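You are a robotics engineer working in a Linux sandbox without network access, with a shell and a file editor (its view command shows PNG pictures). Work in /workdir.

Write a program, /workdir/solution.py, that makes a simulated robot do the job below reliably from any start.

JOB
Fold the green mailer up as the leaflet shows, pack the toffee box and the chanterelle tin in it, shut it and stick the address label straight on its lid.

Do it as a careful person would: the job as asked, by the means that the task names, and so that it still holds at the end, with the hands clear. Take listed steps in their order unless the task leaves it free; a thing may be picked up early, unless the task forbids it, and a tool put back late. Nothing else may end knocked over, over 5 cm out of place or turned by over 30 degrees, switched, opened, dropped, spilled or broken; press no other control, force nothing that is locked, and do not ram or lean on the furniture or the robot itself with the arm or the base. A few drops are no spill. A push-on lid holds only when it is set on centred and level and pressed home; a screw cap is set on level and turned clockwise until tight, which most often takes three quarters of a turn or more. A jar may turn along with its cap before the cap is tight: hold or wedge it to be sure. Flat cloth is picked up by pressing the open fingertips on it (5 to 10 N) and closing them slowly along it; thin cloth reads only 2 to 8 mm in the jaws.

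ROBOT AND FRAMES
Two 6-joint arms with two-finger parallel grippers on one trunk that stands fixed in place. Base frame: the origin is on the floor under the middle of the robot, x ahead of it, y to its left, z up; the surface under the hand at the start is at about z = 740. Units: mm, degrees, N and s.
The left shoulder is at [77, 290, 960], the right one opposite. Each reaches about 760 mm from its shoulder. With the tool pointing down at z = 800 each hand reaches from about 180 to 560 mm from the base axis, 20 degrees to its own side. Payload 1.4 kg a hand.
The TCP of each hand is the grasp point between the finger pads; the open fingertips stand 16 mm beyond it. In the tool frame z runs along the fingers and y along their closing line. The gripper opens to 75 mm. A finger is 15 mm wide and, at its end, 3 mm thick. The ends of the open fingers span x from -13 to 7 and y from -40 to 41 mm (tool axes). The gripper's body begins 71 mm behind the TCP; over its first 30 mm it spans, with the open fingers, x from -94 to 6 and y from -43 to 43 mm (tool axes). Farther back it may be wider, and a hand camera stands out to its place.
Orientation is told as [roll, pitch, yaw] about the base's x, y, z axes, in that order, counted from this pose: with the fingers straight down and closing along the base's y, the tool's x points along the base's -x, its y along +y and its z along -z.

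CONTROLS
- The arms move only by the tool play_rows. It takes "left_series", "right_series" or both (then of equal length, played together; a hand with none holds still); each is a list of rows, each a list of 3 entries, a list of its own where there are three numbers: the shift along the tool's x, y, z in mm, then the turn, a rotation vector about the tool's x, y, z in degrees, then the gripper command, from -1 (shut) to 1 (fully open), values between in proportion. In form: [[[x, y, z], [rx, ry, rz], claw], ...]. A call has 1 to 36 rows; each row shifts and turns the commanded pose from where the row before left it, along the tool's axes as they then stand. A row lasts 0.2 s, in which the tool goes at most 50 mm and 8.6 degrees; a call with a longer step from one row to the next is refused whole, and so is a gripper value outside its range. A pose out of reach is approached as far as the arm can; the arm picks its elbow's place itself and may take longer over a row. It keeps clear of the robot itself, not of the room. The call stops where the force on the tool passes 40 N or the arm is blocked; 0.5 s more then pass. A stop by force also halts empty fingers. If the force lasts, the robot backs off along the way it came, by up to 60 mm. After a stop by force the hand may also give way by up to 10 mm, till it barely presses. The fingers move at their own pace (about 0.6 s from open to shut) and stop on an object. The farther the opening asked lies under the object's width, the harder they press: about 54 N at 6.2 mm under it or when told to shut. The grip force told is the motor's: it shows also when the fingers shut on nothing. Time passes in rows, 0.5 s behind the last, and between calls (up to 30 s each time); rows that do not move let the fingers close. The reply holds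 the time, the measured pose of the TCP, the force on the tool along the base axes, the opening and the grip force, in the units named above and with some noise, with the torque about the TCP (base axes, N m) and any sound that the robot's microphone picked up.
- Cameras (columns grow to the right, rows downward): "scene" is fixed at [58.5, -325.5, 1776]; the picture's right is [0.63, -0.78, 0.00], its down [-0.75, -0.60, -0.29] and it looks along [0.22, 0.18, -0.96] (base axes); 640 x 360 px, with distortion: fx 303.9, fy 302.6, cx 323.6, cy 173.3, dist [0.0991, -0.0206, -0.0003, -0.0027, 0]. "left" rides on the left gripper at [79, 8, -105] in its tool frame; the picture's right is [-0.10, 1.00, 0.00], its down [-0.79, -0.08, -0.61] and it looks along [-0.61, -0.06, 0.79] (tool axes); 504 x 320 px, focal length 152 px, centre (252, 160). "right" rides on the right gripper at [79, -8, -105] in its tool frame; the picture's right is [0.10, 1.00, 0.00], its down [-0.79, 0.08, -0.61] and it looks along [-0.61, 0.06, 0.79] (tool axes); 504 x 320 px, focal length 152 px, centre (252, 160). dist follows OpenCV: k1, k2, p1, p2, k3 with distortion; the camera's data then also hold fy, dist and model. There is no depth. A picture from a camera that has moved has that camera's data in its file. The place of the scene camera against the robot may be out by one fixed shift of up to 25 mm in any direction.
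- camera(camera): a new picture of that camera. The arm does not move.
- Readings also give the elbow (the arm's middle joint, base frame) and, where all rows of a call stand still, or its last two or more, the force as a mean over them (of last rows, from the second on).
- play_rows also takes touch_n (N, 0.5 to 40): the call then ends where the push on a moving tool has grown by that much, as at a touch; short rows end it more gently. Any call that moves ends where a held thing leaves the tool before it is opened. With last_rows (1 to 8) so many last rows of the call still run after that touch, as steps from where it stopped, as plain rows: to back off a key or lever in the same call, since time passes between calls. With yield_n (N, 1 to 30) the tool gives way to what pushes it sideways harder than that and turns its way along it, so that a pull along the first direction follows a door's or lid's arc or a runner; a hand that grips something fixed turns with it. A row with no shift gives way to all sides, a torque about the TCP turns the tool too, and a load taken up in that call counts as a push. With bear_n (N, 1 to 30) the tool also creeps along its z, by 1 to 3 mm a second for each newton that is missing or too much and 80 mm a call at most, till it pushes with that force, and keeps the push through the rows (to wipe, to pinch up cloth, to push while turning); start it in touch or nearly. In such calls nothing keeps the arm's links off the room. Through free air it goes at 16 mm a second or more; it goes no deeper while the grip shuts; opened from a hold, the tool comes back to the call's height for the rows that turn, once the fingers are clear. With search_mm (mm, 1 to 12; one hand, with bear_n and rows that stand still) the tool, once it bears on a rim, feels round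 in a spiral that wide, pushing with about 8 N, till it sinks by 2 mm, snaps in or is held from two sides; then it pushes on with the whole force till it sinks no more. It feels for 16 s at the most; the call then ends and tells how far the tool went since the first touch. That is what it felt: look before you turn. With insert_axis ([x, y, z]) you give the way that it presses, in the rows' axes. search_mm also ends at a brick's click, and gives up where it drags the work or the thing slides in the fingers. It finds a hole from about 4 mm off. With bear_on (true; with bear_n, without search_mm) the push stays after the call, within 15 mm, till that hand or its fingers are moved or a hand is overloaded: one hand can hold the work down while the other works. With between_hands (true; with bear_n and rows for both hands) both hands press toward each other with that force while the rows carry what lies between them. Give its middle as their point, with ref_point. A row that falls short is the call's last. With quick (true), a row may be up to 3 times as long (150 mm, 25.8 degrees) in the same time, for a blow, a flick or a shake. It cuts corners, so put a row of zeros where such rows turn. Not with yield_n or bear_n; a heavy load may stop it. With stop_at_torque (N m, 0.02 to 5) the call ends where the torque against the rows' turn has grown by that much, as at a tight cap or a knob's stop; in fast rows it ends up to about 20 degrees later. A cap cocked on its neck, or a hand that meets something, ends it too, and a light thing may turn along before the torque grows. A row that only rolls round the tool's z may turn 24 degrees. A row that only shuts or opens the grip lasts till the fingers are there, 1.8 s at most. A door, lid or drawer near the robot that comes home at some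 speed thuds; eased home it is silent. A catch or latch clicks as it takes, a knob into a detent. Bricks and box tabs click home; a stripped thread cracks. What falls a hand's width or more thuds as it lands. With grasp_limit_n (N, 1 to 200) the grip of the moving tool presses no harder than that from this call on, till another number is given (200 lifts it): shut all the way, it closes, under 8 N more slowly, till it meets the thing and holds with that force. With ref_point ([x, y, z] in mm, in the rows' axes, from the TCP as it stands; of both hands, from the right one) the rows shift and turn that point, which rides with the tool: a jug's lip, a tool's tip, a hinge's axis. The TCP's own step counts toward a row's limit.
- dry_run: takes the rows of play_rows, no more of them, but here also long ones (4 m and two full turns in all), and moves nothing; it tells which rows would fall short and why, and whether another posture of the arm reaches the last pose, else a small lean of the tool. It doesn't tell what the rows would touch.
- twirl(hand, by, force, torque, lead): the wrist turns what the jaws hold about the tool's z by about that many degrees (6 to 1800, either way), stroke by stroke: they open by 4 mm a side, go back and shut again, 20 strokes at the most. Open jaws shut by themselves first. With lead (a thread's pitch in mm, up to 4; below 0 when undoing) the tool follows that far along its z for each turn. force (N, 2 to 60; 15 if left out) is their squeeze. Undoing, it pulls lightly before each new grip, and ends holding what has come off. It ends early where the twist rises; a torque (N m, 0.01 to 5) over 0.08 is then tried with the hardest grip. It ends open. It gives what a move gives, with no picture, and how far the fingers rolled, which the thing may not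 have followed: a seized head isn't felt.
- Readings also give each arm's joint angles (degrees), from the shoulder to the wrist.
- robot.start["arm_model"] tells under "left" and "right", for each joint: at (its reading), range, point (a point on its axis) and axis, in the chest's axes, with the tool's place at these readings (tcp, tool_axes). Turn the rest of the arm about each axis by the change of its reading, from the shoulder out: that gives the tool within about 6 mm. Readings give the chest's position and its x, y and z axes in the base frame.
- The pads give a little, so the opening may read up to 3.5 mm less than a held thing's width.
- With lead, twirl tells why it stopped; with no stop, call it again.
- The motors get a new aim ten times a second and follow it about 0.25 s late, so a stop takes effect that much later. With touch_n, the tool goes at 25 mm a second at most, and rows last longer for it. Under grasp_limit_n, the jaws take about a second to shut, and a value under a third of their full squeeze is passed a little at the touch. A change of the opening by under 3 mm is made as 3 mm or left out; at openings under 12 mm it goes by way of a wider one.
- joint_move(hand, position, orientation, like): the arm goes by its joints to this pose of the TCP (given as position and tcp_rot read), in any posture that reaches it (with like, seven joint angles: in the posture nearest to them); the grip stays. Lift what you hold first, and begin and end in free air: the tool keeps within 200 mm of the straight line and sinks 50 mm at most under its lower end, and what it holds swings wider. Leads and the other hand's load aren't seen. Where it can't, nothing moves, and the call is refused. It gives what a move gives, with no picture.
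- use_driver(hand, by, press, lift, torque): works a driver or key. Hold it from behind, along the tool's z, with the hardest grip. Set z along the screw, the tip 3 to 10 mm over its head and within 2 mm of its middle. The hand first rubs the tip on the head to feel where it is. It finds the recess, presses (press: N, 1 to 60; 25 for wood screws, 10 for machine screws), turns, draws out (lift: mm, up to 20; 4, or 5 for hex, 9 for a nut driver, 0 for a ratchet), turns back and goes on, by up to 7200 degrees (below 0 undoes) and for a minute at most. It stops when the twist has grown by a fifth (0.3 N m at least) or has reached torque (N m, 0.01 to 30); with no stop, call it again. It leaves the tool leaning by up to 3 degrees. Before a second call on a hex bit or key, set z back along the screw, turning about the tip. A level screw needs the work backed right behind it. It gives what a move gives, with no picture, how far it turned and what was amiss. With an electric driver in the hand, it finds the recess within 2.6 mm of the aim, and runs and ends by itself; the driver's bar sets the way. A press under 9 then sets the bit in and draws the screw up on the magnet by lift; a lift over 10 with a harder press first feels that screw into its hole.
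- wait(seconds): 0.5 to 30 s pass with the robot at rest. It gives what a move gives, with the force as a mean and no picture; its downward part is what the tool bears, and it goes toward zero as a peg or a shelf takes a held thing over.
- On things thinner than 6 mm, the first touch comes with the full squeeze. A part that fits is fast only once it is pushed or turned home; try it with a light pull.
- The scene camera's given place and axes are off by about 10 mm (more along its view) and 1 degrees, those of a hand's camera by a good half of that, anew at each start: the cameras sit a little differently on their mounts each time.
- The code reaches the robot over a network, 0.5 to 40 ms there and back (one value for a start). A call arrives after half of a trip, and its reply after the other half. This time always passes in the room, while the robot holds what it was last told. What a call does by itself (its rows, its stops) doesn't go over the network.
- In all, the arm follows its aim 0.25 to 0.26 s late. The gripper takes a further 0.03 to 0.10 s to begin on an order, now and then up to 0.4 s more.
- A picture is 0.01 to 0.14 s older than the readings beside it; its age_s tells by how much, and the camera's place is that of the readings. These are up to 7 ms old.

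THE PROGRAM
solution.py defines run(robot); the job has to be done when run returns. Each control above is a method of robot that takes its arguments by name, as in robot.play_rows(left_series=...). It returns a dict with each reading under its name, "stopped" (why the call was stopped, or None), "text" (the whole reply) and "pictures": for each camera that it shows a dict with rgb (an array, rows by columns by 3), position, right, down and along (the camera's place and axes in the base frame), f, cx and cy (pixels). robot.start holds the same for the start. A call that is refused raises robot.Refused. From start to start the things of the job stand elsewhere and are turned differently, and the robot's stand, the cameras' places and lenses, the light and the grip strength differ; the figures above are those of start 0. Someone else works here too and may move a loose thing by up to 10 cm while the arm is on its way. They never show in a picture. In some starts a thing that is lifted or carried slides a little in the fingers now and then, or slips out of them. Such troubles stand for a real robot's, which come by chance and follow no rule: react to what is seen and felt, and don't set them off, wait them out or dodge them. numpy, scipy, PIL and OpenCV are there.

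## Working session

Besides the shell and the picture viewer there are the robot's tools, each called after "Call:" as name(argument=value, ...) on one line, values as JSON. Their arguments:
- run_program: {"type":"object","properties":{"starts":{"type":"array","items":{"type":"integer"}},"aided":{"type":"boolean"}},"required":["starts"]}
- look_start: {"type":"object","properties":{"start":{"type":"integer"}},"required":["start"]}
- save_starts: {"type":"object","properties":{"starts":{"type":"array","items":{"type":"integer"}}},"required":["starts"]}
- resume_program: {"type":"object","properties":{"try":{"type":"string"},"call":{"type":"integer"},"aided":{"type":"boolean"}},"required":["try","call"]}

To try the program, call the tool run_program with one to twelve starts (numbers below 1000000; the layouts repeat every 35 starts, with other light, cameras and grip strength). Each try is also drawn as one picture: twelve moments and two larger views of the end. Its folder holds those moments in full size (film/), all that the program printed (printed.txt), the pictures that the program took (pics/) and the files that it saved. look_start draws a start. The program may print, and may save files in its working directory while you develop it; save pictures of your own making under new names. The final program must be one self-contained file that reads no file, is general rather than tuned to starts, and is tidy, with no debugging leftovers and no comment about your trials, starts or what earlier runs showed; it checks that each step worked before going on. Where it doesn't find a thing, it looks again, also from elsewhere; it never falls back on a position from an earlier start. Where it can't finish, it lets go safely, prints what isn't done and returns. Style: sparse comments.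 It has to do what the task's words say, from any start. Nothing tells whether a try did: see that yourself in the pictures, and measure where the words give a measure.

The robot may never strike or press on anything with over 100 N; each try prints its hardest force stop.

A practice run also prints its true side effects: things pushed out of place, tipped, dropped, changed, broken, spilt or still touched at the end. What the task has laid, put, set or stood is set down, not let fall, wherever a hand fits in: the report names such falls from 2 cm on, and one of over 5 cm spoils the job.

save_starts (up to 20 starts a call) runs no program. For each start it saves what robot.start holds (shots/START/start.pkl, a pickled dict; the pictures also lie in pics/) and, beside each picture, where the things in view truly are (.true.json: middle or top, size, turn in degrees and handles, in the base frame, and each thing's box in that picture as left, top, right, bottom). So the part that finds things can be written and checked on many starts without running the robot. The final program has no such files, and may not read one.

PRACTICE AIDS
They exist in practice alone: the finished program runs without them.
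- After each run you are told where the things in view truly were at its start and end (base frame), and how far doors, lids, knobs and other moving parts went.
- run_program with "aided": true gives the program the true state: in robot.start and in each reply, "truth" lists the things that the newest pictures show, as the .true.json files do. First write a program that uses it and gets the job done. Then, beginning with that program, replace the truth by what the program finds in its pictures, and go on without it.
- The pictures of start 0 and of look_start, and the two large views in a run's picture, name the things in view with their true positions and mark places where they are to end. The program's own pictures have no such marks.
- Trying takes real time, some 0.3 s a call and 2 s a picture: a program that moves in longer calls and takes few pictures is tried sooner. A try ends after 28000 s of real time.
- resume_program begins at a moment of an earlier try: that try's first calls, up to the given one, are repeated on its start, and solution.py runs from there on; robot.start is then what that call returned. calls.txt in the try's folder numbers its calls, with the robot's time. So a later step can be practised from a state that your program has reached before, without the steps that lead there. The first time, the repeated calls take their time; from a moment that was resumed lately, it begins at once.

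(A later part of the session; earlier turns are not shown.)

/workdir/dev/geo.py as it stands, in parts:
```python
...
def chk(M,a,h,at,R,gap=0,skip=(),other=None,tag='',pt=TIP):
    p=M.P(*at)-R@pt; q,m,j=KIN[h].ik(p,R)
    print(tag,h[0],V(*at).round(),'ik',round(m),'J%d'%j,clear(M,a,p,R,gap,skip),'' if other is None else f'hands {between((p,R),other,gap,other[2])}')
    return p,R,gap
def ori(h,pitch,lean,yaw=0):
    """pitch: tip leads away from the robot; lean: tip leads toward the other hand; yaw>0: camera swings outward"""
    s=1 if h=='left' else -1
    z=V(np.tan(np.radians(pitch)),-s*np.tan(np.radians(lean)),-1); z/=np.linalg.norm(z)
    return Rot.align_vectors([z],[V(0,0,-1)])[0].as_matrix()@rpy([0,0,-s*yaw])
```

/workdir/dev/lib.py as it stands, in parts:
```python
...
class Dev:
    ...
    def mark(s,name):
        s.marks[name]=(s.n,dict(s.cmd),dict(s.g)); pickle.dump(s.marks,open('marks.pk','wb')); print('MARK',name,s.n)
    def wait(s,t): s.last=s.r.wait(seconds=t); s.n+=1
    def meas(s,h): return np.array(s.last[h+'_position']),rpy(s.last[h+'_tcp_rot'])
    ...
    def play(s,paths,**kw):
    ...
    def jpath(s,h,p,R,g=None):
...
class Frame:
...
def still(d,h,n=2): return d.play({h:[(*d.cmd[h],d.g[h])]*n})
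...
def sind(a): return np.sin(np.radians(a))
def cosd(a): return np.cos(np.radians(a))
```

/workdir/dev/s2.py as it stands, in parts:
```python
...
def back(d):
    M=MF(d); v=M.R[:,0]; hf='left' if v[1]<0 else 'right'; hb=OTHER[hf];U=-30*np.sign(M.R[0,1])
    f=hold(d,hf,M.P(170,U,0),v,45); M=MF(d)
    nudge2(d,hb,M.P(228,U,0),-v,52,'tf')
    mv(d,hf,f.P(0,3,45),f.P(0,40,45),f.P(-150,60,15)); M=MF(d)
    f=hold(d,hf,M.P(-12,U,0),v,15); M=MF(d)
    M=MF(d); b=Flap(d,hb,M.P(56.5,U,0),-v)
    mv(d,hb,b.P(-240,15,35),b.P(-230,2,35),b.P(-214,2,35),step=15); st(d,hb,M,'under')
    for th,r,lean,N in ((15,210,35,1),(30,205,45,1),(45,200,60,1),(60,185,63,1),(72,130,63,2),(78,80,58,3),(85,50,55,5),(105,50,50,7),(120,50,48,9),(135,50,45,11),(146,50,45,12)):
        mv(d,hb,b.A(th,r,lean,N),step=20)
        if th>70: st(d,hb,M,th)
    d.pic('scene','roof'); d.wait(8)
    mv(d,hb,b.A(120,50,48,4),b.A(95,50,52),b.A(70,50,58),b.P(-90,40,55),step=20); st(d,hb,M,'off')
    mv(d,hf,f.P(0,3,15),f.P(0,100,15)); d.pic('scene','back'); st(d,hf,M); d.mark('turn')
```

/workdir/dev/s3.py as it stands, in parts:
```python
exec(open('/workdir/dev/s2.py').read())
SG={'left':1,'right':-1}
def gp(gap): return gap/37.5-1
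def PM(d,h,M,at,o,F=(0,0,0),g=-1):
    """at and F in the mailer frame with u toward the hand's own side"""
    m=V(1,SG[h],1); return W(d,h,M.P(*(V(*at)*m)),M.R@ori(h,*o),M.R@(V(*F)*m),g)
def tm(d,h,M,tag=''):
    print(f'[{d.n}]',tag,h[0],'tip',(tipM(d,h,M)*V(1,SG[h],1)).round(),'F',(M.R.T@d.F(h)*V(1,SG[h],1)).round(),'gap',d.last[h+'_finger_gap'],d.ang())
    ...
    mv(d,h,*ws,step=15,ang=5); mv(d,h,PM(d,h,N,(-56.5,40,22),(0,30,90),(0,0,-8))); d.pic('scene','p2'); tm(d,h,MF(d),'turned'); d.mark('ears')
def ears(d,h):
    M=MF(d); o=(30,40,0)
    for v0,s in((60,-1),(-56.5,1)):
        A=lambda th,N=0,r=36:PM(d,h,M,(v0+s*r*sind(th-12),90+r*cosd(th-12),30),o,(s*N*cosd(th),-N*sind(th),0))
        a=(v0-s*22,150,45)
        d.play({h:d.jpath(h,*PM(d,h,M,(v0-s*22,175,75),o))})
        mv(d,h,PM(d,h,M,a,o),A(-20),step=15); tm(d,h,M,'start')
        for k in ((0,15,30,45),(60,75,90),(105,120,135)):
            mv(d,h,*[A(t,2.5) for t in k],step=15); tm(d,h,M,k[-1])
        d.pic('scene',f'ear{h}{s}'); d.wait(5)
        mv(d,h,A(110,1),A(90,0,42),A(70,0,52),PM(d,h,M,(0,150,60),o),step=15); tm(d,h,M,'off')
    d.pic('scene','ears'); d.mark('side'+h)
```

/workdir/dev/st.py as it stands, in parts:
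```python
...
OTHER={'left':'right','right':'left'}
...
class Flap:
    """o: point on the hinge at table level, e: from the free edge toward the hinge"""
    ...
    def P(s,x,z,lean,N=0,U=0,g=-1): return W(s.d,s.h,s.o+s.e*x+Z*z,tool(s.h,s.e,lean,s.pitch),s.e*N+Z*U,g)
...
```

Call:
resume_program(try="037_start10", call=41, aided=true)

```text
start 10: the program ran to its end; ended at 132 s after 27 calls; force stops 0; side effects: parcel front is still touched; picture: runs/038_start10/film.png
truly, at the start (base frame, mm): green mailer middle [448.0, 16.0, 741.0], turned -179.0 degrees; toffee box middle [595.0, 214.0, 749.0], turned -37.0 degrees; green mailer inside top [448.0, 12.0, 743.0], turned -179.0 degrees; chanterelle tin middle [458.0, 313.0, 749.0], turned -46.0 degrees; address label middle [569.0, -438.0, 815.0], turned -77.0 degrees; green mailer right back ear middle [334.0, -70.0, 741.0], turned to 0.0 degrees (shut 90.0, open 0.0); green mailer right lid wing middle [345.0, -158.0, 741.0], turned to 0.0 degrees (shut 90.0, open 0.0); green mailer right outer wall middle [324.0, 15.0, 741.0], turned to -0.0 degrees (shut 90.0, open 0.0); green mailer right wall top middle [290.0, 15.0, 741.0], turned to -0.0 degrees (shut 90.0, open 0.0); green mailer right inner wall middle [256.0, 14.0, 741.0], turned to -0.0 degrees (shut 90.0, open 0.0); green mailer back wall middle [448.0, -71.0, 741.0], turned to -0.0 degrees (shut 90.0, open 0.0); green mailer lid middle [449.0, -156.0, 741.0], turned to -0.0 degrees (shut 90.0, open 0.0); green mailer right front ear middle [332.0, 101.0, 741.0], turned to -0.0 degrees (shut 90.0, open 0.0); green mailer tuck flap middle [450.0, -238.0, 741.0], turned to -0.0 degrees (shut 90.0, open 0.0);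 green mailer front wall middle [447.0, 103.0, 741.0], turned to 0.0 degrees (shut 90.0, open 0.0); green mailer left lid wing middle [554.0, -156.0, 741.0], turned to 0.0 degrees (shut 90.0, open 0.0)
truly, at the end (base frame, mm): green mailer middle [421.0, -57.0, 741.0], turned -90.0 degrees; toffee box middle [595.0, 214.0, 749.0], turned -37.0 degrees; green mailer inside top [425.0, -57.0, 743.0], turned -90.0 degrees; chanterelle tin middle [458.0, 313.0, 749.0], turned -46.0 degrees; address label middle [569.0, -438.0, 815.0], turned -77.0 degrees; green mailer front wall middle [365.0, -57.0, 772.0], turned to 91.5 degrees (shut 90.0, open 0.0); green mailer right front ear middle [365.0, -172.0, 771.0], turned to -0.5 degrees (shut 90.0, open 0.0); green mailer left wall top middle [421.0, 101.0, 742.0], turned to 1.2 degrees (shut 90.0, open 0.0); green mailer left inner wall middle [421.0, 134.0, 742.0], turned to -0.0 degrees (shut 90.0, open 0.0); green mailer left outer wall middle [421.0, 67.0, 742.0], turned to 0.1 degrees (shut 90.0, open 0.0); green mailer left back ear middle [483.0, 58.0, 770.0], turned to 0.8 degrees (shut 90.0, open 0.0); green mailer left front ear middle [372.0, 57.0, 770.0], turned to 15.4 degrees (shut 90.0, open 0.0); green mailer right outer wall middle [421.0, -181.0, 742.0], turned to 0.6 degrees (shut 90.0, open 0.0); green mailer left lid wing middle [525.0, 47.0, 845.0], turned to -1.3 degrees (shut 90.0, open 0.0); green mailer back wall middle [484.0, -57.0, 771.0], turned to 77.9 degrees (shut 90.0, open 0.0); green mailer right back ear middle [484.0, -172.0, 770.0], turned to -1.5 degrees (shut 90.0, open 0.0)
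truly, parts that move: green mailer right back ear turns from 90 (shut) to 0 (open) degrees: 0 at the start, -15.1 to 0.1 on the way, -1.5 at the end; green mailer right lid wing turns from 90 (shut) to 0 (open) degrees: 0 at the start, 0 to 0.2 on the way, 0.2 at the end; green mailer right outer wall turns from 90 (shut) to 0 (open) degrees: -0 at the start, -0 to 0.6 on the way, 0.6 at the end; green mailer right wall top turns from 90 (shut) to 0 (open) degrees: -0 at the start, -0 to -0 on the way, -0 at the end; green mailer right inner wall turns from 90 (shut) to 0 (open) degrees: -0 at the start, -0 to -0 on the way, -0 at the end; green mailer back wall turns from 90 (shut) to 0 (open) degrees: -0 at the start, -0 to 142.1 on the way, 77.9 at the end; green mailer lid turns from 90 (shut) to 0 (open) degrees: -0 at the start, -51.9 to 25.7 on the way, -25.8 at the end; green mailer right front ear turns from 90 (shut) to 0 (open) degrees: -0 at the start, -0.5 to -0 on the way, -0.5 at the end
[48] pinch r tip [-60.  42.  22.] F [-2. -2.  4.] gap 2.0 M[449, 17, 742] -179 t0 bw=77 fw=88 l=-27 rbe=-2
[51] turned r tip [-59.  40.  23.] F [ 2. -3.  3.] gap 2.1 M[438, -47, 744] -90 t1 bw=75 fw=88 lbe=-2 low=2 l=-27 rbe=-2
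MARK ears 51
[53] start l tip [ 83. 122.  31.] F [0. 2. 2.] gap 0.0 M[438, -48, 743] -90 t1 bw=75 fw=88 lbe=2 low=1 rbe=-2
[54] 45 l tip [ 43. 121.  28.] F [ 4.  2. -4.] gap 0.0 M[427, -50, 742] -90 t0 bw=98 fw=90 lbe=13 rbe=-2
[55] 90 l tip [ 39. 101.  32.] F [3. 4. 2.] gap 0.0 M[422, -54, 742] -90 t0 bw=104 fw=91 lbe=13 low=-1 lwt=1 rbe=-2
[56] 135 l tip [51. 80. 34.] F [ 4. 12.  3.] gap 0.0 M[425, -62, 742] -94 t0 bw=104 fw=92 lbe=13 llw=1 low=-1 lwt=2 rbe=-2
[59] off l tip [  2. 149.  58.] F [ 3. -1. -3.] gap 0.0 M[419, -56, 742] -89 t0 bw=78 fw=92 lbe=1 llw=-1 low=-1 lwt=1 rbe=-2 row=1
[61] start l tip [-78. 119.  29.] F [-3.  3.  2.] gap 0.0 M[420, -57, 741] -90 t0 bw=78 fw=92 lbe=1 lfe=8 lwt=1 l=-26 rbe=-2 row=1
[62] 45 l tip [-29. 116.  34.] F [-3.  2.  2.] gap 0.0 M[421, -57, 741] -90 t0 bw=78 fw=92 lbe=1 lfe=15 llw=-1 lwt=1 rbe=-2 row=1
[63] 90 l tip [-21.  89.  35.] F [-3.  1.  1.] gap 0.0 M[421, -57, 741] -90 t0 bw=78 fw=92 lbe=1 lfe=15 llw=-1 lwt=1 rbe=-2 row=1
[64] 135 l tip [-35.  66.  30.] F [-1.  1.  1.] gap 0.0 M[421, -57, 741] -90 t0 bw=78 fw=92 lbe=1 lfe=15 llw=-1 lwt=1 rbe=-2 row=1
[67] off l tip [  0. 150.  57.] F [ 0.  0. -2.] gap 0.0 M[421, -57, 741] -90 t0 bw=78 fw=92 lbe=1 lfe=15 llw=-1 lwt=1 rbe=-2 row=1
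MARK sideleft 68
```

```bash
cd /workdir; python dev/view.py last 2.2 2 'p2_*@200,60,480,270' 'ear*@200,60,480,270'; grep "truly, parts" runs/038*/printed.txt | head -2; cat runs/038*/calls.txt | tail -3 | cut -c1-200
```

```text
/workdir/runs/038_start10 4 (924, 1232, 3)
66 129.2 s wait
67 131.7 s play_rows
68 131.7 s camera
```

View /tmp/a.png

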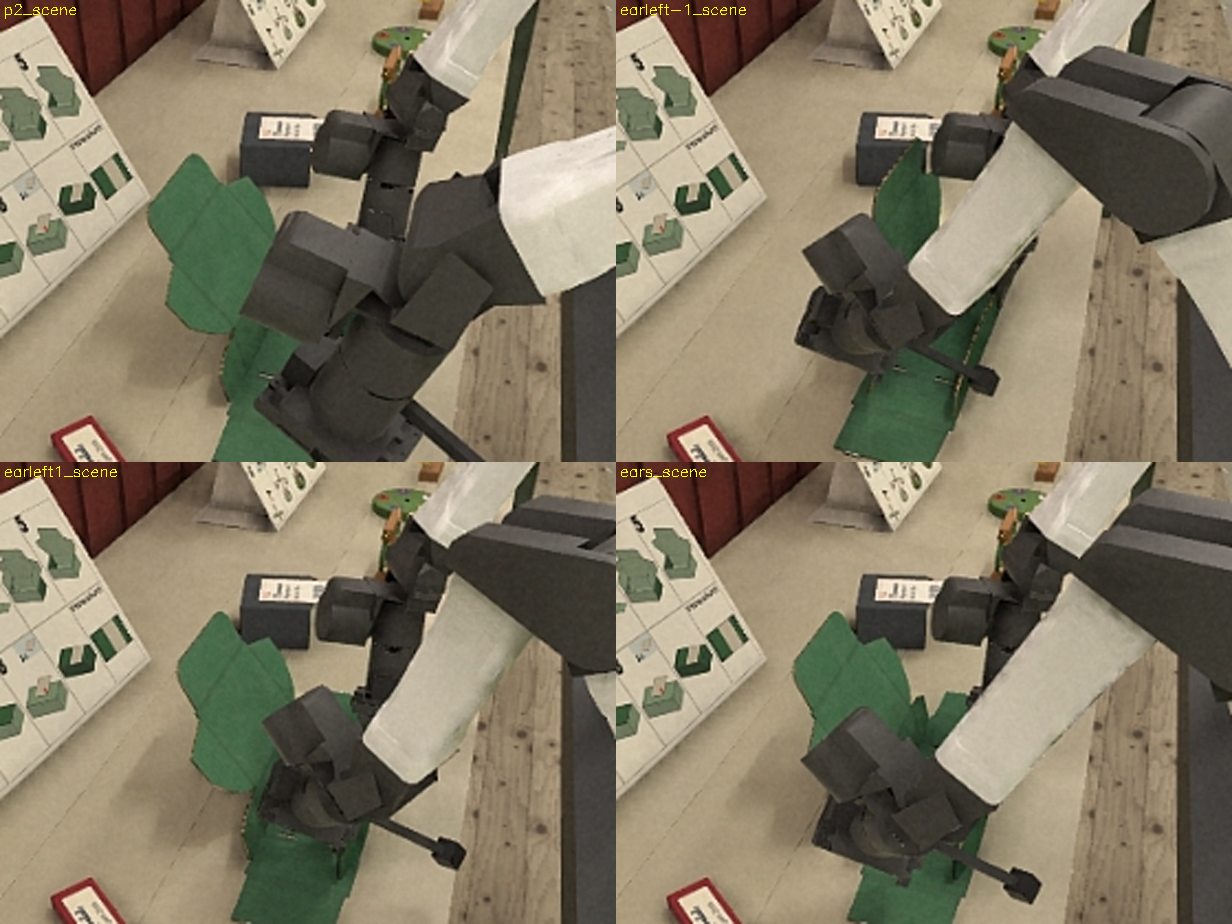

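```bash
cd /workdir; python - <<'E'
s=open('dev/s3.py').read()
s=s[:s.index('def ears')]+'''def ears(d,h):
    H=OTHER[h]; p,R=d.meas(H); M=MF(d)
    mv(d,H,W(d,H,p+R@TIP,rot(M.R[:,1],-3)@R,(0,0,-16))); tm(d,H,M,'hold')
    for v0,s in((57,-1),(-56.5,1)):
        M=MF(d); o=lambda th:(np.interp(th,[45,120],[5,30]) if s<0 else 30,45,0)
        A=lambda th,N=0,r=38:PM(d,h,M,(v0+s*r*sind(th-10),90+r*cosd(th-10),13),o(th),(s*N*cosd(th),-N*sind(th),0))
        d.play({h:d.jpath(h,*PM(d,h,M,(v0-s*25,175,60),o(0)))})
        mv(d,h,PM(d,h,M,(v0-s*25,145,25),o(0)),A(-22),step=15); tm(d,h,M,'start')
        for k in ((0,15,30),(45,60),(75,90),(105,120,135)):
            mv(d,h,*[A(t,2) for t in k],step=15); tm(d,h,M,k[-1])
        d.pic('scene',f'ear{h}{s}'); d.wait(5)
        mv(d,h,A(110,1),A(90,0,42),A(70,0,52),PM(d,h,M,(0,150,50),o(90)),step=15); tm(d,h,M,'off')
    d.pic('scene','ears'); d.mark('side'+h)
'''
open('dev/s3.py','w').write(s)
E
cat > solution.py <<'E'
exec(open('/workdir/dev/s3.py').read())
def run(robot):
    d=Dev(robot,(38,'ears')); ears(d,'left')
E
```

```text
(no output)
```

Call:
resume_program(try="038_start10", call=51, aided=true)

```text
start 10: the program ran to its end; ended at 133 s after 20 calls; force stops 0; side effects: parcel front is still touched; picture: runs/039_start10/film.png
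truly, at the start (base frame, mm): green mailer middle [448.0, 16.0, 741.0], turned -179.0 degrees; toffee box middle [595.0, 214.0, 749.0], turned -37.0 degrees; green mailer inside top [448.0, 12.0, 743.0], turned -179.0 degrees; chanterelle tin middle [458.0, 313.0, 749.0], turned -46.0 degrees; address label middle [569.0, -438.0, 815.0], turned -77.0 degrees; green mailer right back ear middle [334.0, -70.0, 741.0], turned to 0.0 degrees (shut 90.0, open 0.0); green mailer right lid wing middle [345.0, -158.0, 741.0], turned to 0.0 degrees (shut 90.0, open 0.0); green mailer right outer wall middle [324.0, 15.0, 741.0], turned to -0.0 degrees (shut 90.0, open 0.0); green mailer right wall top middle [290.0, 15.0, 741.0], turned to -0.0 degrees (shut 90.0, open 0.0); green mailer right inner wall middle [256.0, 14.0, 741.0], turned to -0.0 degrees (shut 90.0, open 0.0); green mailer back wall middle [448.0, -71.0, 741.0], turned to -0.0 degrees (shut 90.0, open 0.0); green mailer lid middle [449.0, -156.0, 741.0], turned to -0.0 degrees (shut 90.0, open 0.0); green mailer right front ear middle [332.0, 101.0, 741.0], turned to -0.0 degrees (shut 90.0, open 0.0); green mailer tuck flap middle [450.0, -238.0, 741.0], turned to -0.0 degrees (shut 90.0, open 0.0); green mailer front wall middle [447.0, 103.0, 741.0], turned to 0.0 degrees (shut 90.0, open 0.0); green mailer left lid wing middle [554.0, -156.0, 741.0], turned to 0.0 degrees (shut 90.0, open 0.0)
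truly, at the end (base frame, mm): green mailer middle [436.0, -49.0, 741.0], turned -90.0 degrees; toffee box middle [595.0, 214.0, 749.0], turned -37.0 degrees; green mailer inside top [440.0, -49.0, 743.0], turned -90.0 degrees; chanterelle tin middle [458.0, 313.0, 749.0], turned -46.0 degrees; address label middle [569.0, -438.0, 815.0], turned -77.0 degrees; green mailer front wall middle [377.0, -49.0, 772.0], turned to 85.6 degrees (shut 90.0, open 0.0); green mailer left wall top middle [437.0, 109.0, 742.0], turned to -0.0 degrees (shut 90.0, open 0.0); green mailer right front ear middle [376.0, -164.0, 771.0], turned to -0.5 degrees (shut 90.0, open 0.0); green mailer left inner wall middle [437.0, 142.0, 743.0], turned to -0.0 degrees (shut 90.0, open 0.0); green mailer left outer wall middle [437.0, 75.0, 742.0], turned to 0.8 degrees (shut 90.0, open 0.0); green mailer left front ear middle [402.0, 46.0, 772.0], turned to 79.6 degrees (shut 90.0, open 0.0); green mailer left back ear middle [479.0, 48.0, 777.0], turned to 73.6 degrees (shut 90.0, open 0.0); green mailer right outer wall middle [435.0, -173.0, 742.0], turned to 0.2 degrees (shut 90.0, open 0.0); green mailer right wall top middle [435.0, -207.0, 742.0], turned to -0.0 degrees (shut 90.0, open 0.0); green mailer back wall middle [502.0, -49.0, 771.0], turned to 71.8 degrees (shut 90.0, open 0.0); green mailer left lid wing middle [551.0, 55.0, 839.0], turned to 0.1 degrees (shut 90.0, open 0.0)
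truly, parts that move: green mailer right back ear turns from 90 (shut) to 0 (open) degrees: 0 at the start, -1.5 to 0 on the way, -1.5 at the end; green mailer right lid wing turns from 90 (shut) to 0 (open) degrees: 0 at the start, 0 to 0.2 on the way, 0.2 at the end; green mailer right outer wall turns from 90 (shut) to 0 (open) degrees: -0 at the start, -0 to 0.2 on the way, 0.2 at the end; green mailer right wall top turns from 90 (shut) to 0 (open) degrees: -0 at the start, -0 to -0 on the way, -0 at the end; green mailer right inner wall turns from 90 (shut) to 0 (open) degrees: -0 at the start, -0 to -0 on the way, -0 at the end; green mailer back wall turns from 90 (shut) to 0 (open) degrees: -0 at the start, -0 to 79.9 on the way, 71.8 at the end; green mailer lid turns from 90 (shut) to 0 (open) degrees: -0 at the start, -26.6 to -0 on the way, -26.6 at the end; green mailer right front ear turns from 90 (shut) to 0 (open) degrees: -0 at the start, -0.5 to -0 on the way, -0.5 at the end
[52] hold r tip [-62.  40.  20.] F [ 4. -0.  6.] gap 2.1 M[437, -48, 741] -90 t0 bw=75 fw=86 low=1 l=-27 rbe=-2
[54] start l tip [ 79. 123.  13.] F [-0.  0.  1.] gap 0.0 M[437, -48, 741] -90 t0 bw=75 fw=86 lbe=-1 low=1
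[55] 30 l tip [ 43. 126.  10.] F [ 4. -0. -0.] gap 0.0 M[436, -48, 741] -90 t0 bw=80 fw=86 lbe=30 low=1
[56] 60 l tip [ 28. 114.  13.] F [ 5.  1. -1.] gap 0.0 M[436, -48, 742] -90 t0 bw=80 fw=86 lbe=57 low=1
[57] 90 l tip [21. 95. 14.] F [ 3.  0. -2.] gap 0.0 M[436, -48, 741] -90 t0 bw=79 fw=86 lbe=84 low=1
[58] 135 l tip [29. 68. 15.] F [-4.  2.  1.] gap 0.0 M[436, -48, 741] -90 t0 bw=72 fw=86 lbe=127 low=1
[61] off l tip [ -1. 149.  50.] F [ 6. -1. -3.] gap 0.0 M[436, -49, 741] -90 t0 bw=72 fw=86 lbe=74 low=1
[63] start l tip [-78. 122.  13.] F [-1.  1.  2.] gap 0.0 M[436, -49, 741] -90 t0 bw=72 fw=86 lbe=74 low=1 rbe=-2
[64] 30 l tip [-40. 125.  15.] F [-5.  1.  3.] gap 0.0 M[436, -49, 741] -90 t0 bw=72 fw=86 lbe=74 lfe=34 low=1 rbe=-2
[65] 60 l tip [-27. 114.  16.] F [-2.  2.  1.] gap 0.0 M[436, -49, 741] -90 t0 bw=72 fw=86 lbe=74 lfe=56 low=1 rbe=-2
[66] 90 l tip [-21.  96.  14.] F [-1.  2.  3.] gap 0.0 M[436, -49, 741] -90 t0 bw=72 fw=86 lbe=74 lfe=82 low=1 rbe=-2
[67] 135 l tip [-28.  67.  13.] F [-1.  2.  1.] gap 0.0 M[436, -49, 741] -90 t0 bw=72 fw=86 lbe=74 lfe=137 low=1 rbe=-2
[70] off l tip [  0. 149.  47.] F [-1. -1. -2.] gap 0.0 M[436, -49, 741] -90 t0 bw=72 fw=86 lbe=74 lfe=80 low=1
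MARK sideleft 71
```

```bash
cd /workdir
cat > dev/s4.py <<'E'
exec(open('/workdir/dev/s3.py').read())
def PF(d,h,M,at,o,gap,F=(0,0,0)):
    """at = tip of the inner finger"""
    m=V(1,SG[h],1); return W(d,h,M.P(*(V(*at)*m)),M.R@ori(h,*o),M.R@(V(*F)*m),gp(gap),TIP+V(0,-SG[h]*gap/2,0))
def side(d,h):
    H=OTHER[h]; M=MF(d); s=SG[h]; keep=(*d.cmd[H],-1)
    d.play({h:d.jpath(h,*PM(d,h,M,(0,250,40),(10,35,0)))})
    p,R=d.meas(H); r=rot(M.R[:,0],s*5); o=M.P(0,-s*93,0)
    mv(d,H,W(d,H,o+r@(p+R@TIP-o),r@R,(0,0,2)),step=5,ang=2); tm(d,H,M,'roll')
    mv(d,h,PM(d,h,M,(0,240,6),(10,35,0)),PM(d,h,M,(0,207,5),(10,35,0)),step=12); tm(d,h,M,'under')
    mv(d,H,keep,step=5,ang=2); M=MF(d)
    A=lambda th,o,N,r=105:PM(d,h,M,(0,93+r*cosd(th)+4*sind(th),r*sind(th)-4*cosd(th)),o,(0,-N*sind(th),N*cosd(th)))
    for ks in (((15,(10,35,0),1),(30,(10,40,0),1),(45,(15,50,0),1)),((60,(20,50,0),1),(75,(25,45,0),1),(90,(30,35,0),2))):
        mv(d,h,*[A(*k) for k in ks],step=15); tm(d,h,M,ks[-1][0])
    d.pic('scene','up'); d.mark('roll'+h); roll(d,h)
def roll(d,h):
    M=MF(d)
    B=lambda ph,lean,gap,N=3,r=42:PF(d,h,M,(0,89-r*sind(ph)+5*cosd(ph),61+r*cosd(ph)+5*sind(ph)),(30,lean,0),gap,(0,-N*cosd(ph),-N*sind(ph)))
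    for ks in (((15,35,0),(30,30,0),(45,25,0)),((60,20,0),(75,15,10),(85,10,25),(90,5,40),(95,0,55),(100,0,70))):
        mv(d,h,*[B(*k) for k in ks],step=8); tm(d,h,M,ks[-1][0])
    for u,z in ((50,40),(53,25),(56,16)):
        mv(d,h,PF(d,h,M,(0,u,z),(30,0,0),70,(0,0,-3)),step=8); tm(d,h,M,z)
    d.pic('scene','down')
    for gap in (45,25,15,0):
        mv(d,h,PM(d,h,M,(0,89,16),(30,0,0),g=gp(gap)),step=4); still(d,h); tm(d,h,M,gap)
    d.wait(2); mv(d,h,PM(d,h,M,(0,89,16),(30,0,0),g=gp(40))); mv(d,h,PM(d,h,M,(-30,89,90),(30,0,0),g=gp(40)));  tm(d,h,M,'off')
    d.pic('scene','done'); d.pic(h,'done'); d.mark('done'+h)
E
cat > /tmp/t.py <<'E'
exec(open('/workdir/dev/geo.py').read())
M=Frame((436,-49),-90); a=dict(fw=86,bw=72,l=-27,tf=10,low=90,lwt=90,liw=45,lfe=90,lbe=90)
for u,z,le in ((40,22,30),(45,28,40)):
  H=chk(M,a,'right',(-60,-u,z),ori('right',0,le,90),3,('fw',))
  for at in ((0,82,66),(0,89,16),(10,89,16)):
    chk(M,a,'left',at,ori('left',30,0,0),70,('liw',),H)
E
python /tmp/t.py
```

```text
 r [-60. -40.  22.] ik 58 J3 {} 
 l [ 0. 82. 66.] ik 65 J4 {} hands 15
 l [ 0. 89. 16.] ik 70 J5 {'tip:base': 10} hands 38
 l [10. 89. 16.] ik 70 J5 {'tip:base': 10} hands 39
 r [-60. -45.  28.] ik 51 J5 {'fing:rfe': 8} 
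 l [ 0. 82. 66.] ik 65 J4 {} hands 40
 l [ 0. 89. 16.] ik 70 J5 {'tip:base': 10} hands 63
 l [10. 89. 16.] ik 70 J5 {'tip:base': 10} hands 65
```

```bash
cd /workdir; cat > solution.py <<'E'
exec(open('/workdir/dev/s4.py').read())
def run(robot):
    d=Dev(robot,(39,'sideleft')); M=MF(d); h='right'; o=(0,40,90)
    mv(d,h,PM(d,h,M,(-59,40,22),(0,30,90),g=gp(20))); mv(d,h,PM(d,h,M,(-59,45,29),o,g=gp(20)),step=5,ang=3);mv(d,h,PM(d,h,M,(-59,45,29),o));mv(d,h,PM(d,h,M,(-58,45,29),o,(0,0,-14))); tm(d,h,M)
    side(d,'left')
E
```

```text
(no output)
```

Call:
resume_program(try="039_start10", call=71, aided=true)

```text
start 10: the program ran to its end; ended at 174 s after 30 calls; force stops 5, the hardest at 48 N; side effects: parcel front is still touched; parcel left inner is still touched; picture: runs/040_start10/film.png
truly, at the start (base frame, mm): green mailer middle [448.0, 16.0, 741.0], turned -179.0 degrees; toffee box middle [595.0, 214.0, 749.0], turned -37.0 degrees; green mailer inside top [448.0, 12.0, 743.0], turned -179.0 degrees; chanterelle tin middle [458.0, 313.0, 749.0], turned -46.0 degrees; address label middle [569.0, -438.0, 815.0], turned -77.0 degrees; green mailer right back ear middle [334.0, -70.0, 741.0], turned to 0.0 degrees (shut 90.0, open 0.0); green mailer right lid wing middle [345.0, -158.0, 741.0], turned to 0.0 degrees (shut 90.0, open 0.0); green mailer right outer wall middle [324.0, 15.0, 741.0], turned to -0.0 degrees (shut 90.0, open 0.0); green mailer right wall top middle [290.0, 15.0, 741.0], turned to -0.0 degrees (shut 90.0, open 0.0); green mailer right inner wall middle [256.0, 14.0, 741.0], turned to -0.0 degrees (shut 90.0, open 0.0); green mailer back wall middle [448.0, -71.0, 741.0], turned to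 -0.0 degrees (shut 90.0, open 0.0); green mailer lid middle [449.0, -156.0, 741.0], turned to -0.0 degrees (shut 90.0, open 0.0); green mailer right front ear middle [332.0, 101.0, 741.0], turned to -0.0 degrees (shut 90.0, open 0.0); green mailer tuck flap middle [450.0, -238.0, 741.0], turned to -0.0 degrees (shut 90.0, open 0.0); green mailer front wall middle [447.0, 103.0, 741.0], turned to 0.0 degrees (shut 90.0, open 0.0); green mailer left lid wing middle [554.0, -156.0, 741.0], turned to 0.0 degrees (shut 90.0, open 0.0)
truly, at the end (base frame, mm): green mailer middle [442.0, -49.0, 742.0], turned -88.0 degrees; toffee box middle [595.0, 214.0, 749.0], turned -37.0 degrees; green mailer inside top [446.0, -49.0, 743.0], turned -88.0 degrees; chanterelle tin middle [458.0, 313.0, 749.0], turned -46.0 degrees; address label middle [569.0, -438.0, 815.0], turned -77.0 degrees; green mailer front wall middle [384.0, -51.0, 772.0], turned to 87.3 degrees (shut 90.0, open 0.0); green mailer left inner wall middle [439.0, 60.0, 816.0], turned to 56.9 degrees (shut 90.0, open 0.0); green mailer right front ear middle [387.0, -166.0, 771.0], turned to -0.5 degrees (shut 90.0, open 0.0); green mailer left front ear middle [406.0, 42.0, 772.0], turned to 84.5 degrees (shut 90.0, open 0.0); green mailer left wall top middle [438.0, 82.0, 793.0], turned to 30.5 degrees (shut 90.0, open 0.0); green mailer left outer wall middle [439.0, 63.0, 766.0], turned to 51.5 degrees (shut 90.0, open 0.0); green mailer right outer wall middle [445.0, -173.0, 742.0], turned to 0.8 degrees (shut 90.0, open 0.0); green mailer left back ear middle [481.0, 48.0, 776.0], turned to 74.5 degrees (shut 90.0, open 0.0); green mailer back wall middle [507.0, -48.0, 771.0], turned to 73.9 degrees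 (shut 90.0, open 0.0); green mailer right back ear middle [510.0, -163.0, 770.0], turned to -1.4 degrees (shut 90.0, open 0.0); green mailer right inner wall middle [447.0, -240.0, 744.0], turned to 0.0 degrees (shut 90.0, open 0.0)
truly, parts that move: green mailer right back ear turns from 90 (shut) to 0 (open) degrees: 0 at the start, -1.5 to 0 on the way, -1.4 at the end; green mailer right lid wing turns from 90 (shut) to 0 (open) degrees: 0 at the start, 0 to 0.2 on the way, 0.2 at the end; green mailer right outer wall turns from 90 (shut) to 0 (open) degrees: -0 at the start, -0 to 2.3 on the way, 0.8 at the end; green mailer right wall top turns from 90 (shut) to 0 (open) degrees: -0 at the start, -0 to 1.7 on the way, 1.3 at the end; green mailer right inner wall turns from 90 (shut) to 0 (open) degrees: -0 at the start, -0 to -0 on the way, 0 at the end; green mailer back wall turns from 90 (shut) to 0 (open) degrees: -0 at the start, -0 to 79.9 on the way, 73.9 at the end; green mailer lid turns from 90 (shut) to 0 (open) degrees: -0 at the start, -26.6 to -0 on the way, -26.5 at the end; green mailer right front ear turns from 90 (shut) to 0 (open) degrees: -0 at the start, -0.5 to -0 on the way, -0.5 at the end
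0 M[433, -54, 741] -90 t0 bw=72 fw=89 lbe=74 lfe=80 liw=16 low=24 lwt=24 rbe=-1 row=1 rwt=1
[81] 90 l tip [  1.  95. 106.] F [ 3. -0. -2.] gap 0.0 M[433, -54, 741] -90 t0 bw=70 fw=90 lbe=84 lfe=88 liw=11 low=77 lwt=20 row=1 rwt=1
MARK rollleft 82
[83] 45 l tip [-1. 59. 94.] F [-3.  2.  2.] gap 0.0 M[433, -54, 741] -90 t0 bw=70 fw=90 lbe=94 lfe=90 liw=17 low=90 lwt=34 rbe=-1 row=1
[84] 100 l tip [ 4. 49. 67.] F [-1. -9.  9.] gap 69.3 M[434, -53, 741] -90 t0 bw=70 fw=89 lbe=88 lfe=89 liw=68 low=86 lwt=47 l=-27 rbe=-1 row=1
[85] 40 l tip [ 9. 47. 56.] F [-6. -8. 17.] gap 69.1 M[434, -53, 741] -90 t0 bw=71 fw=89 lbe=89 lfe=89 liw=105 low=89 lwt=31 l=-27 row=1
[86] 25 l tip [ 7. 50. 47.] F [-13.  -7.  35.] gap 68.9 M[434, -53, 741] -90 t0 bw=71 fw=89 lbe=89 lfe=89 liw=104 low=89 lwt=33 l=-27 row=1
  > 87 ['stopped in row 2 (left hand): the force on the tool passed its limit at 48 N (the readings are from after the stop); the commanded pose is now the measured one']
[87] 16 l tip [12. 40. 59.] F [-6.  1. 15.] gap 69.8 M[437, -53, 742] -90 t0 bw=71 fw=89 lbe=92 lfe=90 liw=97 low=90 lwt=36 l=-26 row=1
  > 89 ['stopped in row 12 (left hand): the force on the tool passed its limit at 44 N (the readings are from after the stop); the commanded pose is now the measured one']
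[90] 45 l tip [16. 50. 55.] F [-4.  1. 15.] gap 44.5 M[440, -53, 742] -90 t0 bw=72 fw=88 lbe=93 lfe=90 liw=94 low=90 lwt=39 l=-26 row=1
  > 91 ['stopped in row 12 (left hand): the force on the tool passed its limit at 47 N (the readings are from after the stop); the commanded pose is now the measured one']
[92] 25 l tip [20. 60. 53.] F [-5.  2. 14.] gap 24.6 M[444, -54, 742] -90 t0 bw=72 fw=87 lbe=93 lfe=90 liw=94 low=90 lwt=40 l=-26 row=1
  > 93 ['stopped in row 13 (left hand): the force on the tool passed its limit at 42 N (the readings are from after the stop); the commanded pose is now the measured one']
[94] 15 l tip [24. 64. 52.] F [-4.  2. 14.] gap 14.5 M[448, -54, 742] -90 t0 bw=73 fw=87 lbe=94 lfe=90 liw=94 low=90 lwt=41 l=-26 row=1
  > 95 ['stopped in row 12 (left hand): the force on the tool passed its limit at 41 N (the readings are from after the stop); the commanded pose is now the measured one']
[96] 0 l tip [28. 72. 50.] F [-4.  2. 13.] gap 0.0 M[453, -55, 742] -90 t0 bw=74 fw=86 lbe=94 lfe=91 liw=95 low=90 lwt=42 l=-26 row=1
[99] off l tip [-37.  91.  82.] F [ 1.  1. -4.] gap 40.0 M[442, -49, 742] -88 t0 bw=74 fw=87 lbe=74 lfe=85 liw=57 low=52 lwt=30 rbe=-1 row=1
MARK doneleft 101
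```

```bash
cd /workdir; head -12 runs/040*/printed.txt | cut -c1-200;  python dev/view.py last 2.2 2 'up_*@220,80,500,290' 'down_*@220,80,500,290' 'done_scene@220,80,500,290' 'done_left@112,0,392,210'
```

```text
[75]  r tip [-61.  48.  26.] F [-1. -3. 17.] gap 2.2 M[433, -48, 742] -89 t0 bw=72 fw=89 lbe=74 lfe=80 low=1
[77] roll r tip [-57.  49.  33.] F [-3. -1.  4.] gap 2.2 M[434, -49, 750] -90 t4 bw=72 fw=89 lfe=80 low=1 rbe=-1 row=2 rwt=2
[78] under l tip [ -0. 208.   3.] F [ 3.  3. -2.] gap 0.0 M[434, -51, 749] -90 t4 bw=72 fw=89 lbe=74 lfe=80 low=1 rbe=-1 row=2 rwt=2
[80] 45 l tip [ -1. 172.  67.] F [ 3.  2. -1.] gap 0.0 M[433, -54, 741] -90 t0 bw=72 fw=89 lbe=74 lfe=80 liw=16 low=24 lwt=24 rbe=-1 row=1 rwt=1
[81] 90 l tip [  1.  95. 106.] F [ 3. -0. -2.] gap 0.0 M[433, -54, 741] -90 t0 bw=70 fw=90 lbe=84 lfe=88 liw=11 low=77 lwt=20 row=1 rwt=1
MARK rollleft 82
[83] 45 l tip [-1. 59. 94.] F [-3.  2.  2.] gap 0.0 M[433, -54, 741] -90 t0 bw=70 fw=90 lbe=94 lfe=90 liw=17 low=90 lwt=34 rbe=-1 row=1
[84] 100 l tip [ 4. 49. 67.] F [-1. -9.  9.] gap 69.3 M[434, -53, 741] -90 t0 bw=70 fw=89 lbe=88 lfe=89 liw=68 low=86 lwt=47 l=-27 rbe=-1 row=1
[85] 40 l tip [ 9. 47. 56.] F [-6. -8. 17.] gap 69.1 M[434, -53, 741] -90 t0 bw=71 fw=89 lbe=89 lfe=89 liw=105 low=89 lwt=31 l=-27 row=1
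[86] 25 l tip [ 7. 50. 47.] F [-13.  -7.  35.] gap 68.9 M[434, -53, 741] -90 t0 bw=71 fw=89 lbe=89 lfe=89 liw=104 low=89 lwt=33 l=-27 row=1
  > 87 ['stopped in row 2 (left hand): the force on the tool passed its limit at 48 N (the readings are from after the stop); the commanded pose is now the measured one']
[87] 16 l tip [12. 40. 59.] F [-6.  1. 15.] gap 69.8 M[437, -53, 742] -90 t0 bw=71 fw=89 lbe=92 lfe=90 liw=97 low=90 lwt=36 l=-26 row=1
/workdir/runs/040_start10 4 (924, 1232, 3)
```

View /tmp/a.png

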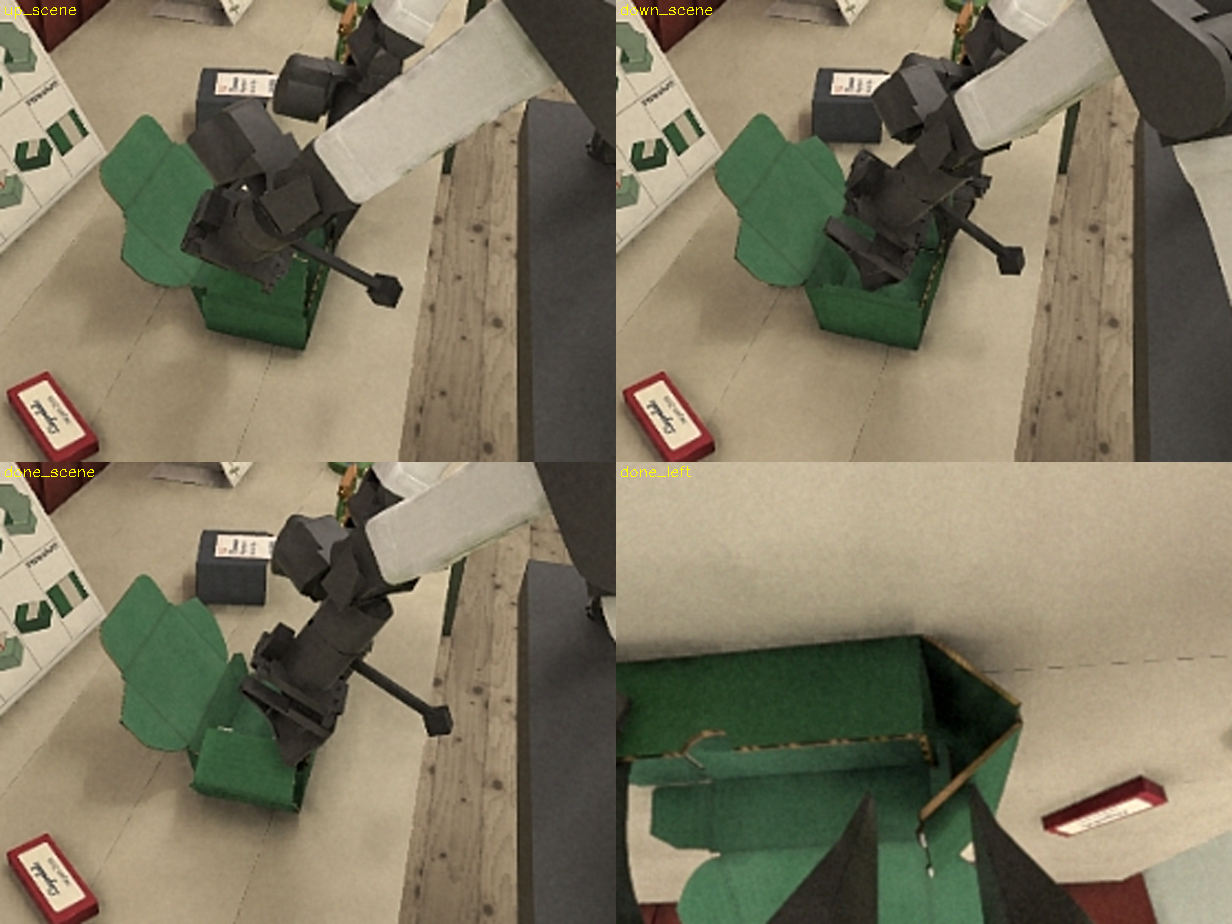

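```bash
cd /workdir; python - <<'E'
s=open('dev/s4.py').read()
s=s.replace("(((15,35,0),(30,30,0),(45,25,0)),((60,20,0),(75,15,10),(85,10,25),(90,5,40),(95,0,55),(100,0,70)))","(((0,35,15),(5,33,30),(10,30,45),(15,27,60),(20,24,74),(30,20,74),(45,15,74)),((60,10,74),(75,5,74),(90,0,74),(100,0,74)))")
s=s.replace("(30,0,0),70,","(30,0,0),74,")
open('dev/s4.py','w').write(s)
E
cat > solution.py <<'E'
exec(open('/workdir/dev/s4.py').read())
def run(robot):
    d=Dev(robot,(40,'rollleft')); roll(d,'left')
E
```

```text
(no output)
```

Call:
resume_program(try="040_start10", call=82, aided=true)

```text
start 10: the program ran to its end; ended at 167 s after 19 calls; force stops 0; side effects: parcel front is still touched; parcel left side is still touched; parcel left inner is still touched; parcel does not stay where it was left; picture: runs/041_start10/film.png
truly, at the start (base frame, mm): green mailer middle [448.0, 16.0, 741.0], turned -179.0 degrees; toffee box middle [595.0, 214.0, 749.0], turned -37.0 degrees; green mailer inside top [448.0, 12.0, 743.0], turned -179.0 degrees; chanterelle tin middle [458.0, 313.0, 749.0], turned -46.0 degrees; address label middle [569.0, -438.0, 815.0], turned -77.0 degrees; green mailer right back ear middle [334.0, -70.0, 741.0], turned to 0.0 degrees (shut 90.0, open 0.0); green mailer right lid wing middle [345.0, -158.0, 741.0], turned to 0.0 degrees (shut 90.0, open 0.0); green mailer right outer wall middle [324.0, 15.0, 741.0], turned to -0.0 degrees (shut 90.0, open 0.0); green mailer right wall top middle [290.0, 15.0, 741.0], turned to -0.0 degrees (shut 90.0, open 0.0); green mailer right inner wall middle [256.0, 14.0, 741.0], turned to -0.0 degrees (shut 90.0, open 0.0); green mailer back wall middle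 [448.0, -71.0, 741.0], turned to -0.0 degrees (shut 90.0, open 0.0); green mailer lid middle [449.0, -156.0, 741.0], turned to -0.0 degrees (shut 90.0, open 0.0); green mailer right front ear middle [332.0, 101.0, 741.0], turned to -0.0 degrees (shut 90.0, open 0.0); green mailer tuck flap middle [450.0, -238.0, 741.0], turned to -0.0 degrees (shut 90.0, open 0.0); green mailer front wall middle [447.0, 103.0, 741.0], turned to 0.0 degrees (shut 90.0, open 0.0); green mailer left lid wing middle [554.0, -156.0, 741.0], turned to 0.0 degrees (shut 90.0, open 0.0)
truly, at the end (base frame, mm): green mailer middle [417.0, -11.0, 782.0], turned -82.0 degrees; toffee box middle [595.0, 214.0, 749.0], turned -37.0 degrees; green mailer inside top [420.0, -11.0, 783.0], turned -82.0 degrees; chanterelle tin middle [458.0, 313.0, 749.0], turned -46.0 degrees; address label middle [569.0, -438.0, 815.0], turned -77.0 degrees; green mailer left inner wall middle [406.0, 46.0, 842.0], turned to 113.4 degrees (shut 90.0, open 0.0); green mailer left outer wall middle [403.0, 71.0, 835.0], turned to 89.4 degrees (shut 90.0, open 0.0); green mailer left front ear middle [373.0, 64.0, 830.0], turned to 89.5 degrees (shut 90.0, open 0.0); green mailer left wall top middle [402.0, 61.0, 867.0], turned to 27.4 degrees (shut 90.0, open 0.0); green mailer left back ear middle [444.0, 72.0, 841.0], turned to 89.3 degrees (shut 90.0, open 0.0); green mailer front wall middle [361.0, -26.0, 808.0], turned to 91.7 degrees (shut 90.0, open 0.0); green mailer right front ear middle [376.0, -135.0, 777.0], turned to -0.5 degrees (shut 90.0, open 0.0); green mailer right outer wall middle [434.0, -130.0, 751.0], turned to 2.5 degrees (shut 90.0, open 0.0); green mailer back wall middle [481.0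, -10.0, 814.0], turned to 72.5 degrees (shut 90.0, open 0.0); green mailer right back ear middle [497.0, -119.0, 783.0], turned to -1.3 degrees (shut 90.0, open 0.0); green mailer left lid wing middle [512.0, 78.0, 910.0], turned to 0.1 degrees (shut 90.0, open 0.0)
truly, parts that move: green mailer right back ear turns from 90 (shut) to 0 (open) degrees: 0 at the start, -1.5 to 0 on the way, -1.3 at the end; green mailer right lid wing turns from 90 (shut) to 0 (open) degrees: 0 at the start, 0 to 0 on the way, 0 at the end; green mailer right outer wall turns from 90 (shut) to 0 (open) degrees: -0 at the start, -0 to 2.5 on the way, 2.5 at the end; green mailer right wall top turns from 90 (shut) to 0 (open) degrees: -0 at the start, -0 to 1.7 on the way, 1.3 at the end; green mailer right inner wall turns from 90 (shut) to 0 (open) degrees: -0 at the start, -0 to -0 on the way, 0 at the end; green mailer back wall turns from 90 (shut) to 0 (open) degrees: -0 at the start, -0 to 72.5 on the way, 72.5 at the end; green mailer lid turns from 90 (shut) to 0 (open) degrees: -0 at the start, -0 to -0 on the way, -0 at the end; green mailer right front ear turns from 90 (shut) to 0 (open) degrees: -0 at the start, -0.5 to -0 on the way, -0.5 at the end
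[83] 45 l tip [ 3. 95. 86.] F [-4.  3.  2.] gap 74.2 M[433, -54, 741] -90 t0 bw=70 fw=90 lbe=93 lfe=90 liw=17 low=90 lwt=33 rbe=-1 row=1
[84] 100 l tip [-0. 85. 56.] F [1. 0. 4.] gap 74.2 M[433, -54, 741] -90 t0 bw=70 fw=90 lbe=98 lfe=90 liw=53 low=90 lwt=53 rbe=-1 row=1
[85] 40 l tip [ 1. 86. 40.] F [-1. -1.  4.] gap 74.2 M[433, -54, 741] -90 t0 bw=70 fw=90 lbe=94 lfe=90 liw=81 low=90 lwt=43 rbe=-1 row=1
[86] 25 l tip [ 1. 83. 24.] F [-2. -2.  3.] gap 74.5 M[433, -54, 741] -90 t0 bw=70 fw=90 lbe=89 lfe=89 liw=89 low=88 lwt=40 rbe=-1 row=1
[87] 16 l tip [ 1. 85. 17.] F [-1. -3.  3.] gap 74.5 M[433, -54, 741] -90 t0 bw=70 fw=90 lbe=89 lfe=89 liw=94 low=88 lwt=38 rbe=-1 row=1
[90] 45 l tip [-1. 80. 15.] F [-2. -2. -1.] gap 46.4 M[431, -48, 741] -88 t0 bw=70 fw=89 lbe=89 lfe=89 liw=106 low=89 lwt=30 rbe=-1 row=1
[92] 25 l tip [-1. 83. 14.] F [  2. -10.  -1.] gap 42.8 M[431, -47, 742] -89 t0 bw=71 fw=89 lbe=89 lfe=90 liw=114 low=90 lwt=26 rbe=-1 row=1
[94] 15 l tip [-1. 83. 14.] F [ 1. -9. -2.] gap 42.7 M[431, -47, 742] -88 t0 bw=71 fw=89 lbe=89 lfe=90 liw=114 low=90 lwt=26 rbe=-1 row=1
[96] 0 l tip [-1. 83. 14.] F [ 0. -8. -2.] gap 42.6 M[431, -47, 742] -88 t0 bw=71 fw=89 lbe=89 lfe=90 liw=114 low=90 lwt=26 rbe=-1 row=1
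[99] off l tip [-28. 105.  79.] F [ 10.   1. -22.] gap 43.5 M[417, -11, 782] -82 t15 bw=72 fw=92 lbe=89 lfe=90 liw=113 low=89 lwt=27 rbe=-1 row=2
MARK doneleft 101
```

```bash
cd /workdir
python - <<'E'
s=open('dev/s2.py').read()
a=s.index("    for th,r,lean,N in ((15,210")
s=s[:a]+'''    mv(d,hb,*[b.A(*k) for k in ((15,210,35,1),(30,205,45,1),(45,200,60,1),(60,185,63,1),(72,130,63,2),(78,80,58,3),(85,46,55,5))],step=20); st(d,hb,M); d.mark('over'); over(d)
def over(d):
    M=MF(d); v=M.R[:,0]; hf='left' if v[1]<0 else 'right'; hb=OTHER[hf];U=-30*np.sign(M.R[0,1]); b=Flap(d,hb,M.P(56.5,U,0),-v); f=Flap(d,hf,M.P(-12,U,0),v)
    for th,r,lean,N in ((105,44,50,7),(120,44,48,9),(135,44,45,11),(146,44,45,13),(155,44,45,16),(163,44,45,19)):
        mv(d,hb,b.A(th,r,lean,N),step=20); st(d,hb,M,th)
    d.pic('scene','roof'); d.wait(10); st(d,hb,M)
    mv(d,hb,b.A(140,46,45,6),b.A(120,48,48,3),b.A(95,48,52),b.A(70,48,58),b.P(-90,35,55),step=20); st(d,hb,M,'off')
    mv(d,hf,f.P(0,3,15),f.P(0,100,15)); d.pic('scene','back'); d.wait(20); st(d,hf,M); d.mark('turn')
'''
open('dev/s2.py','w').write(s)
E
cat > solution.py <<'E'
exec(open('/workdir/dev/s4.py').read())
def run(robot):
    d=Dev(robot,(36,'back')); back(d)
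E
```

```text
(no output)
```

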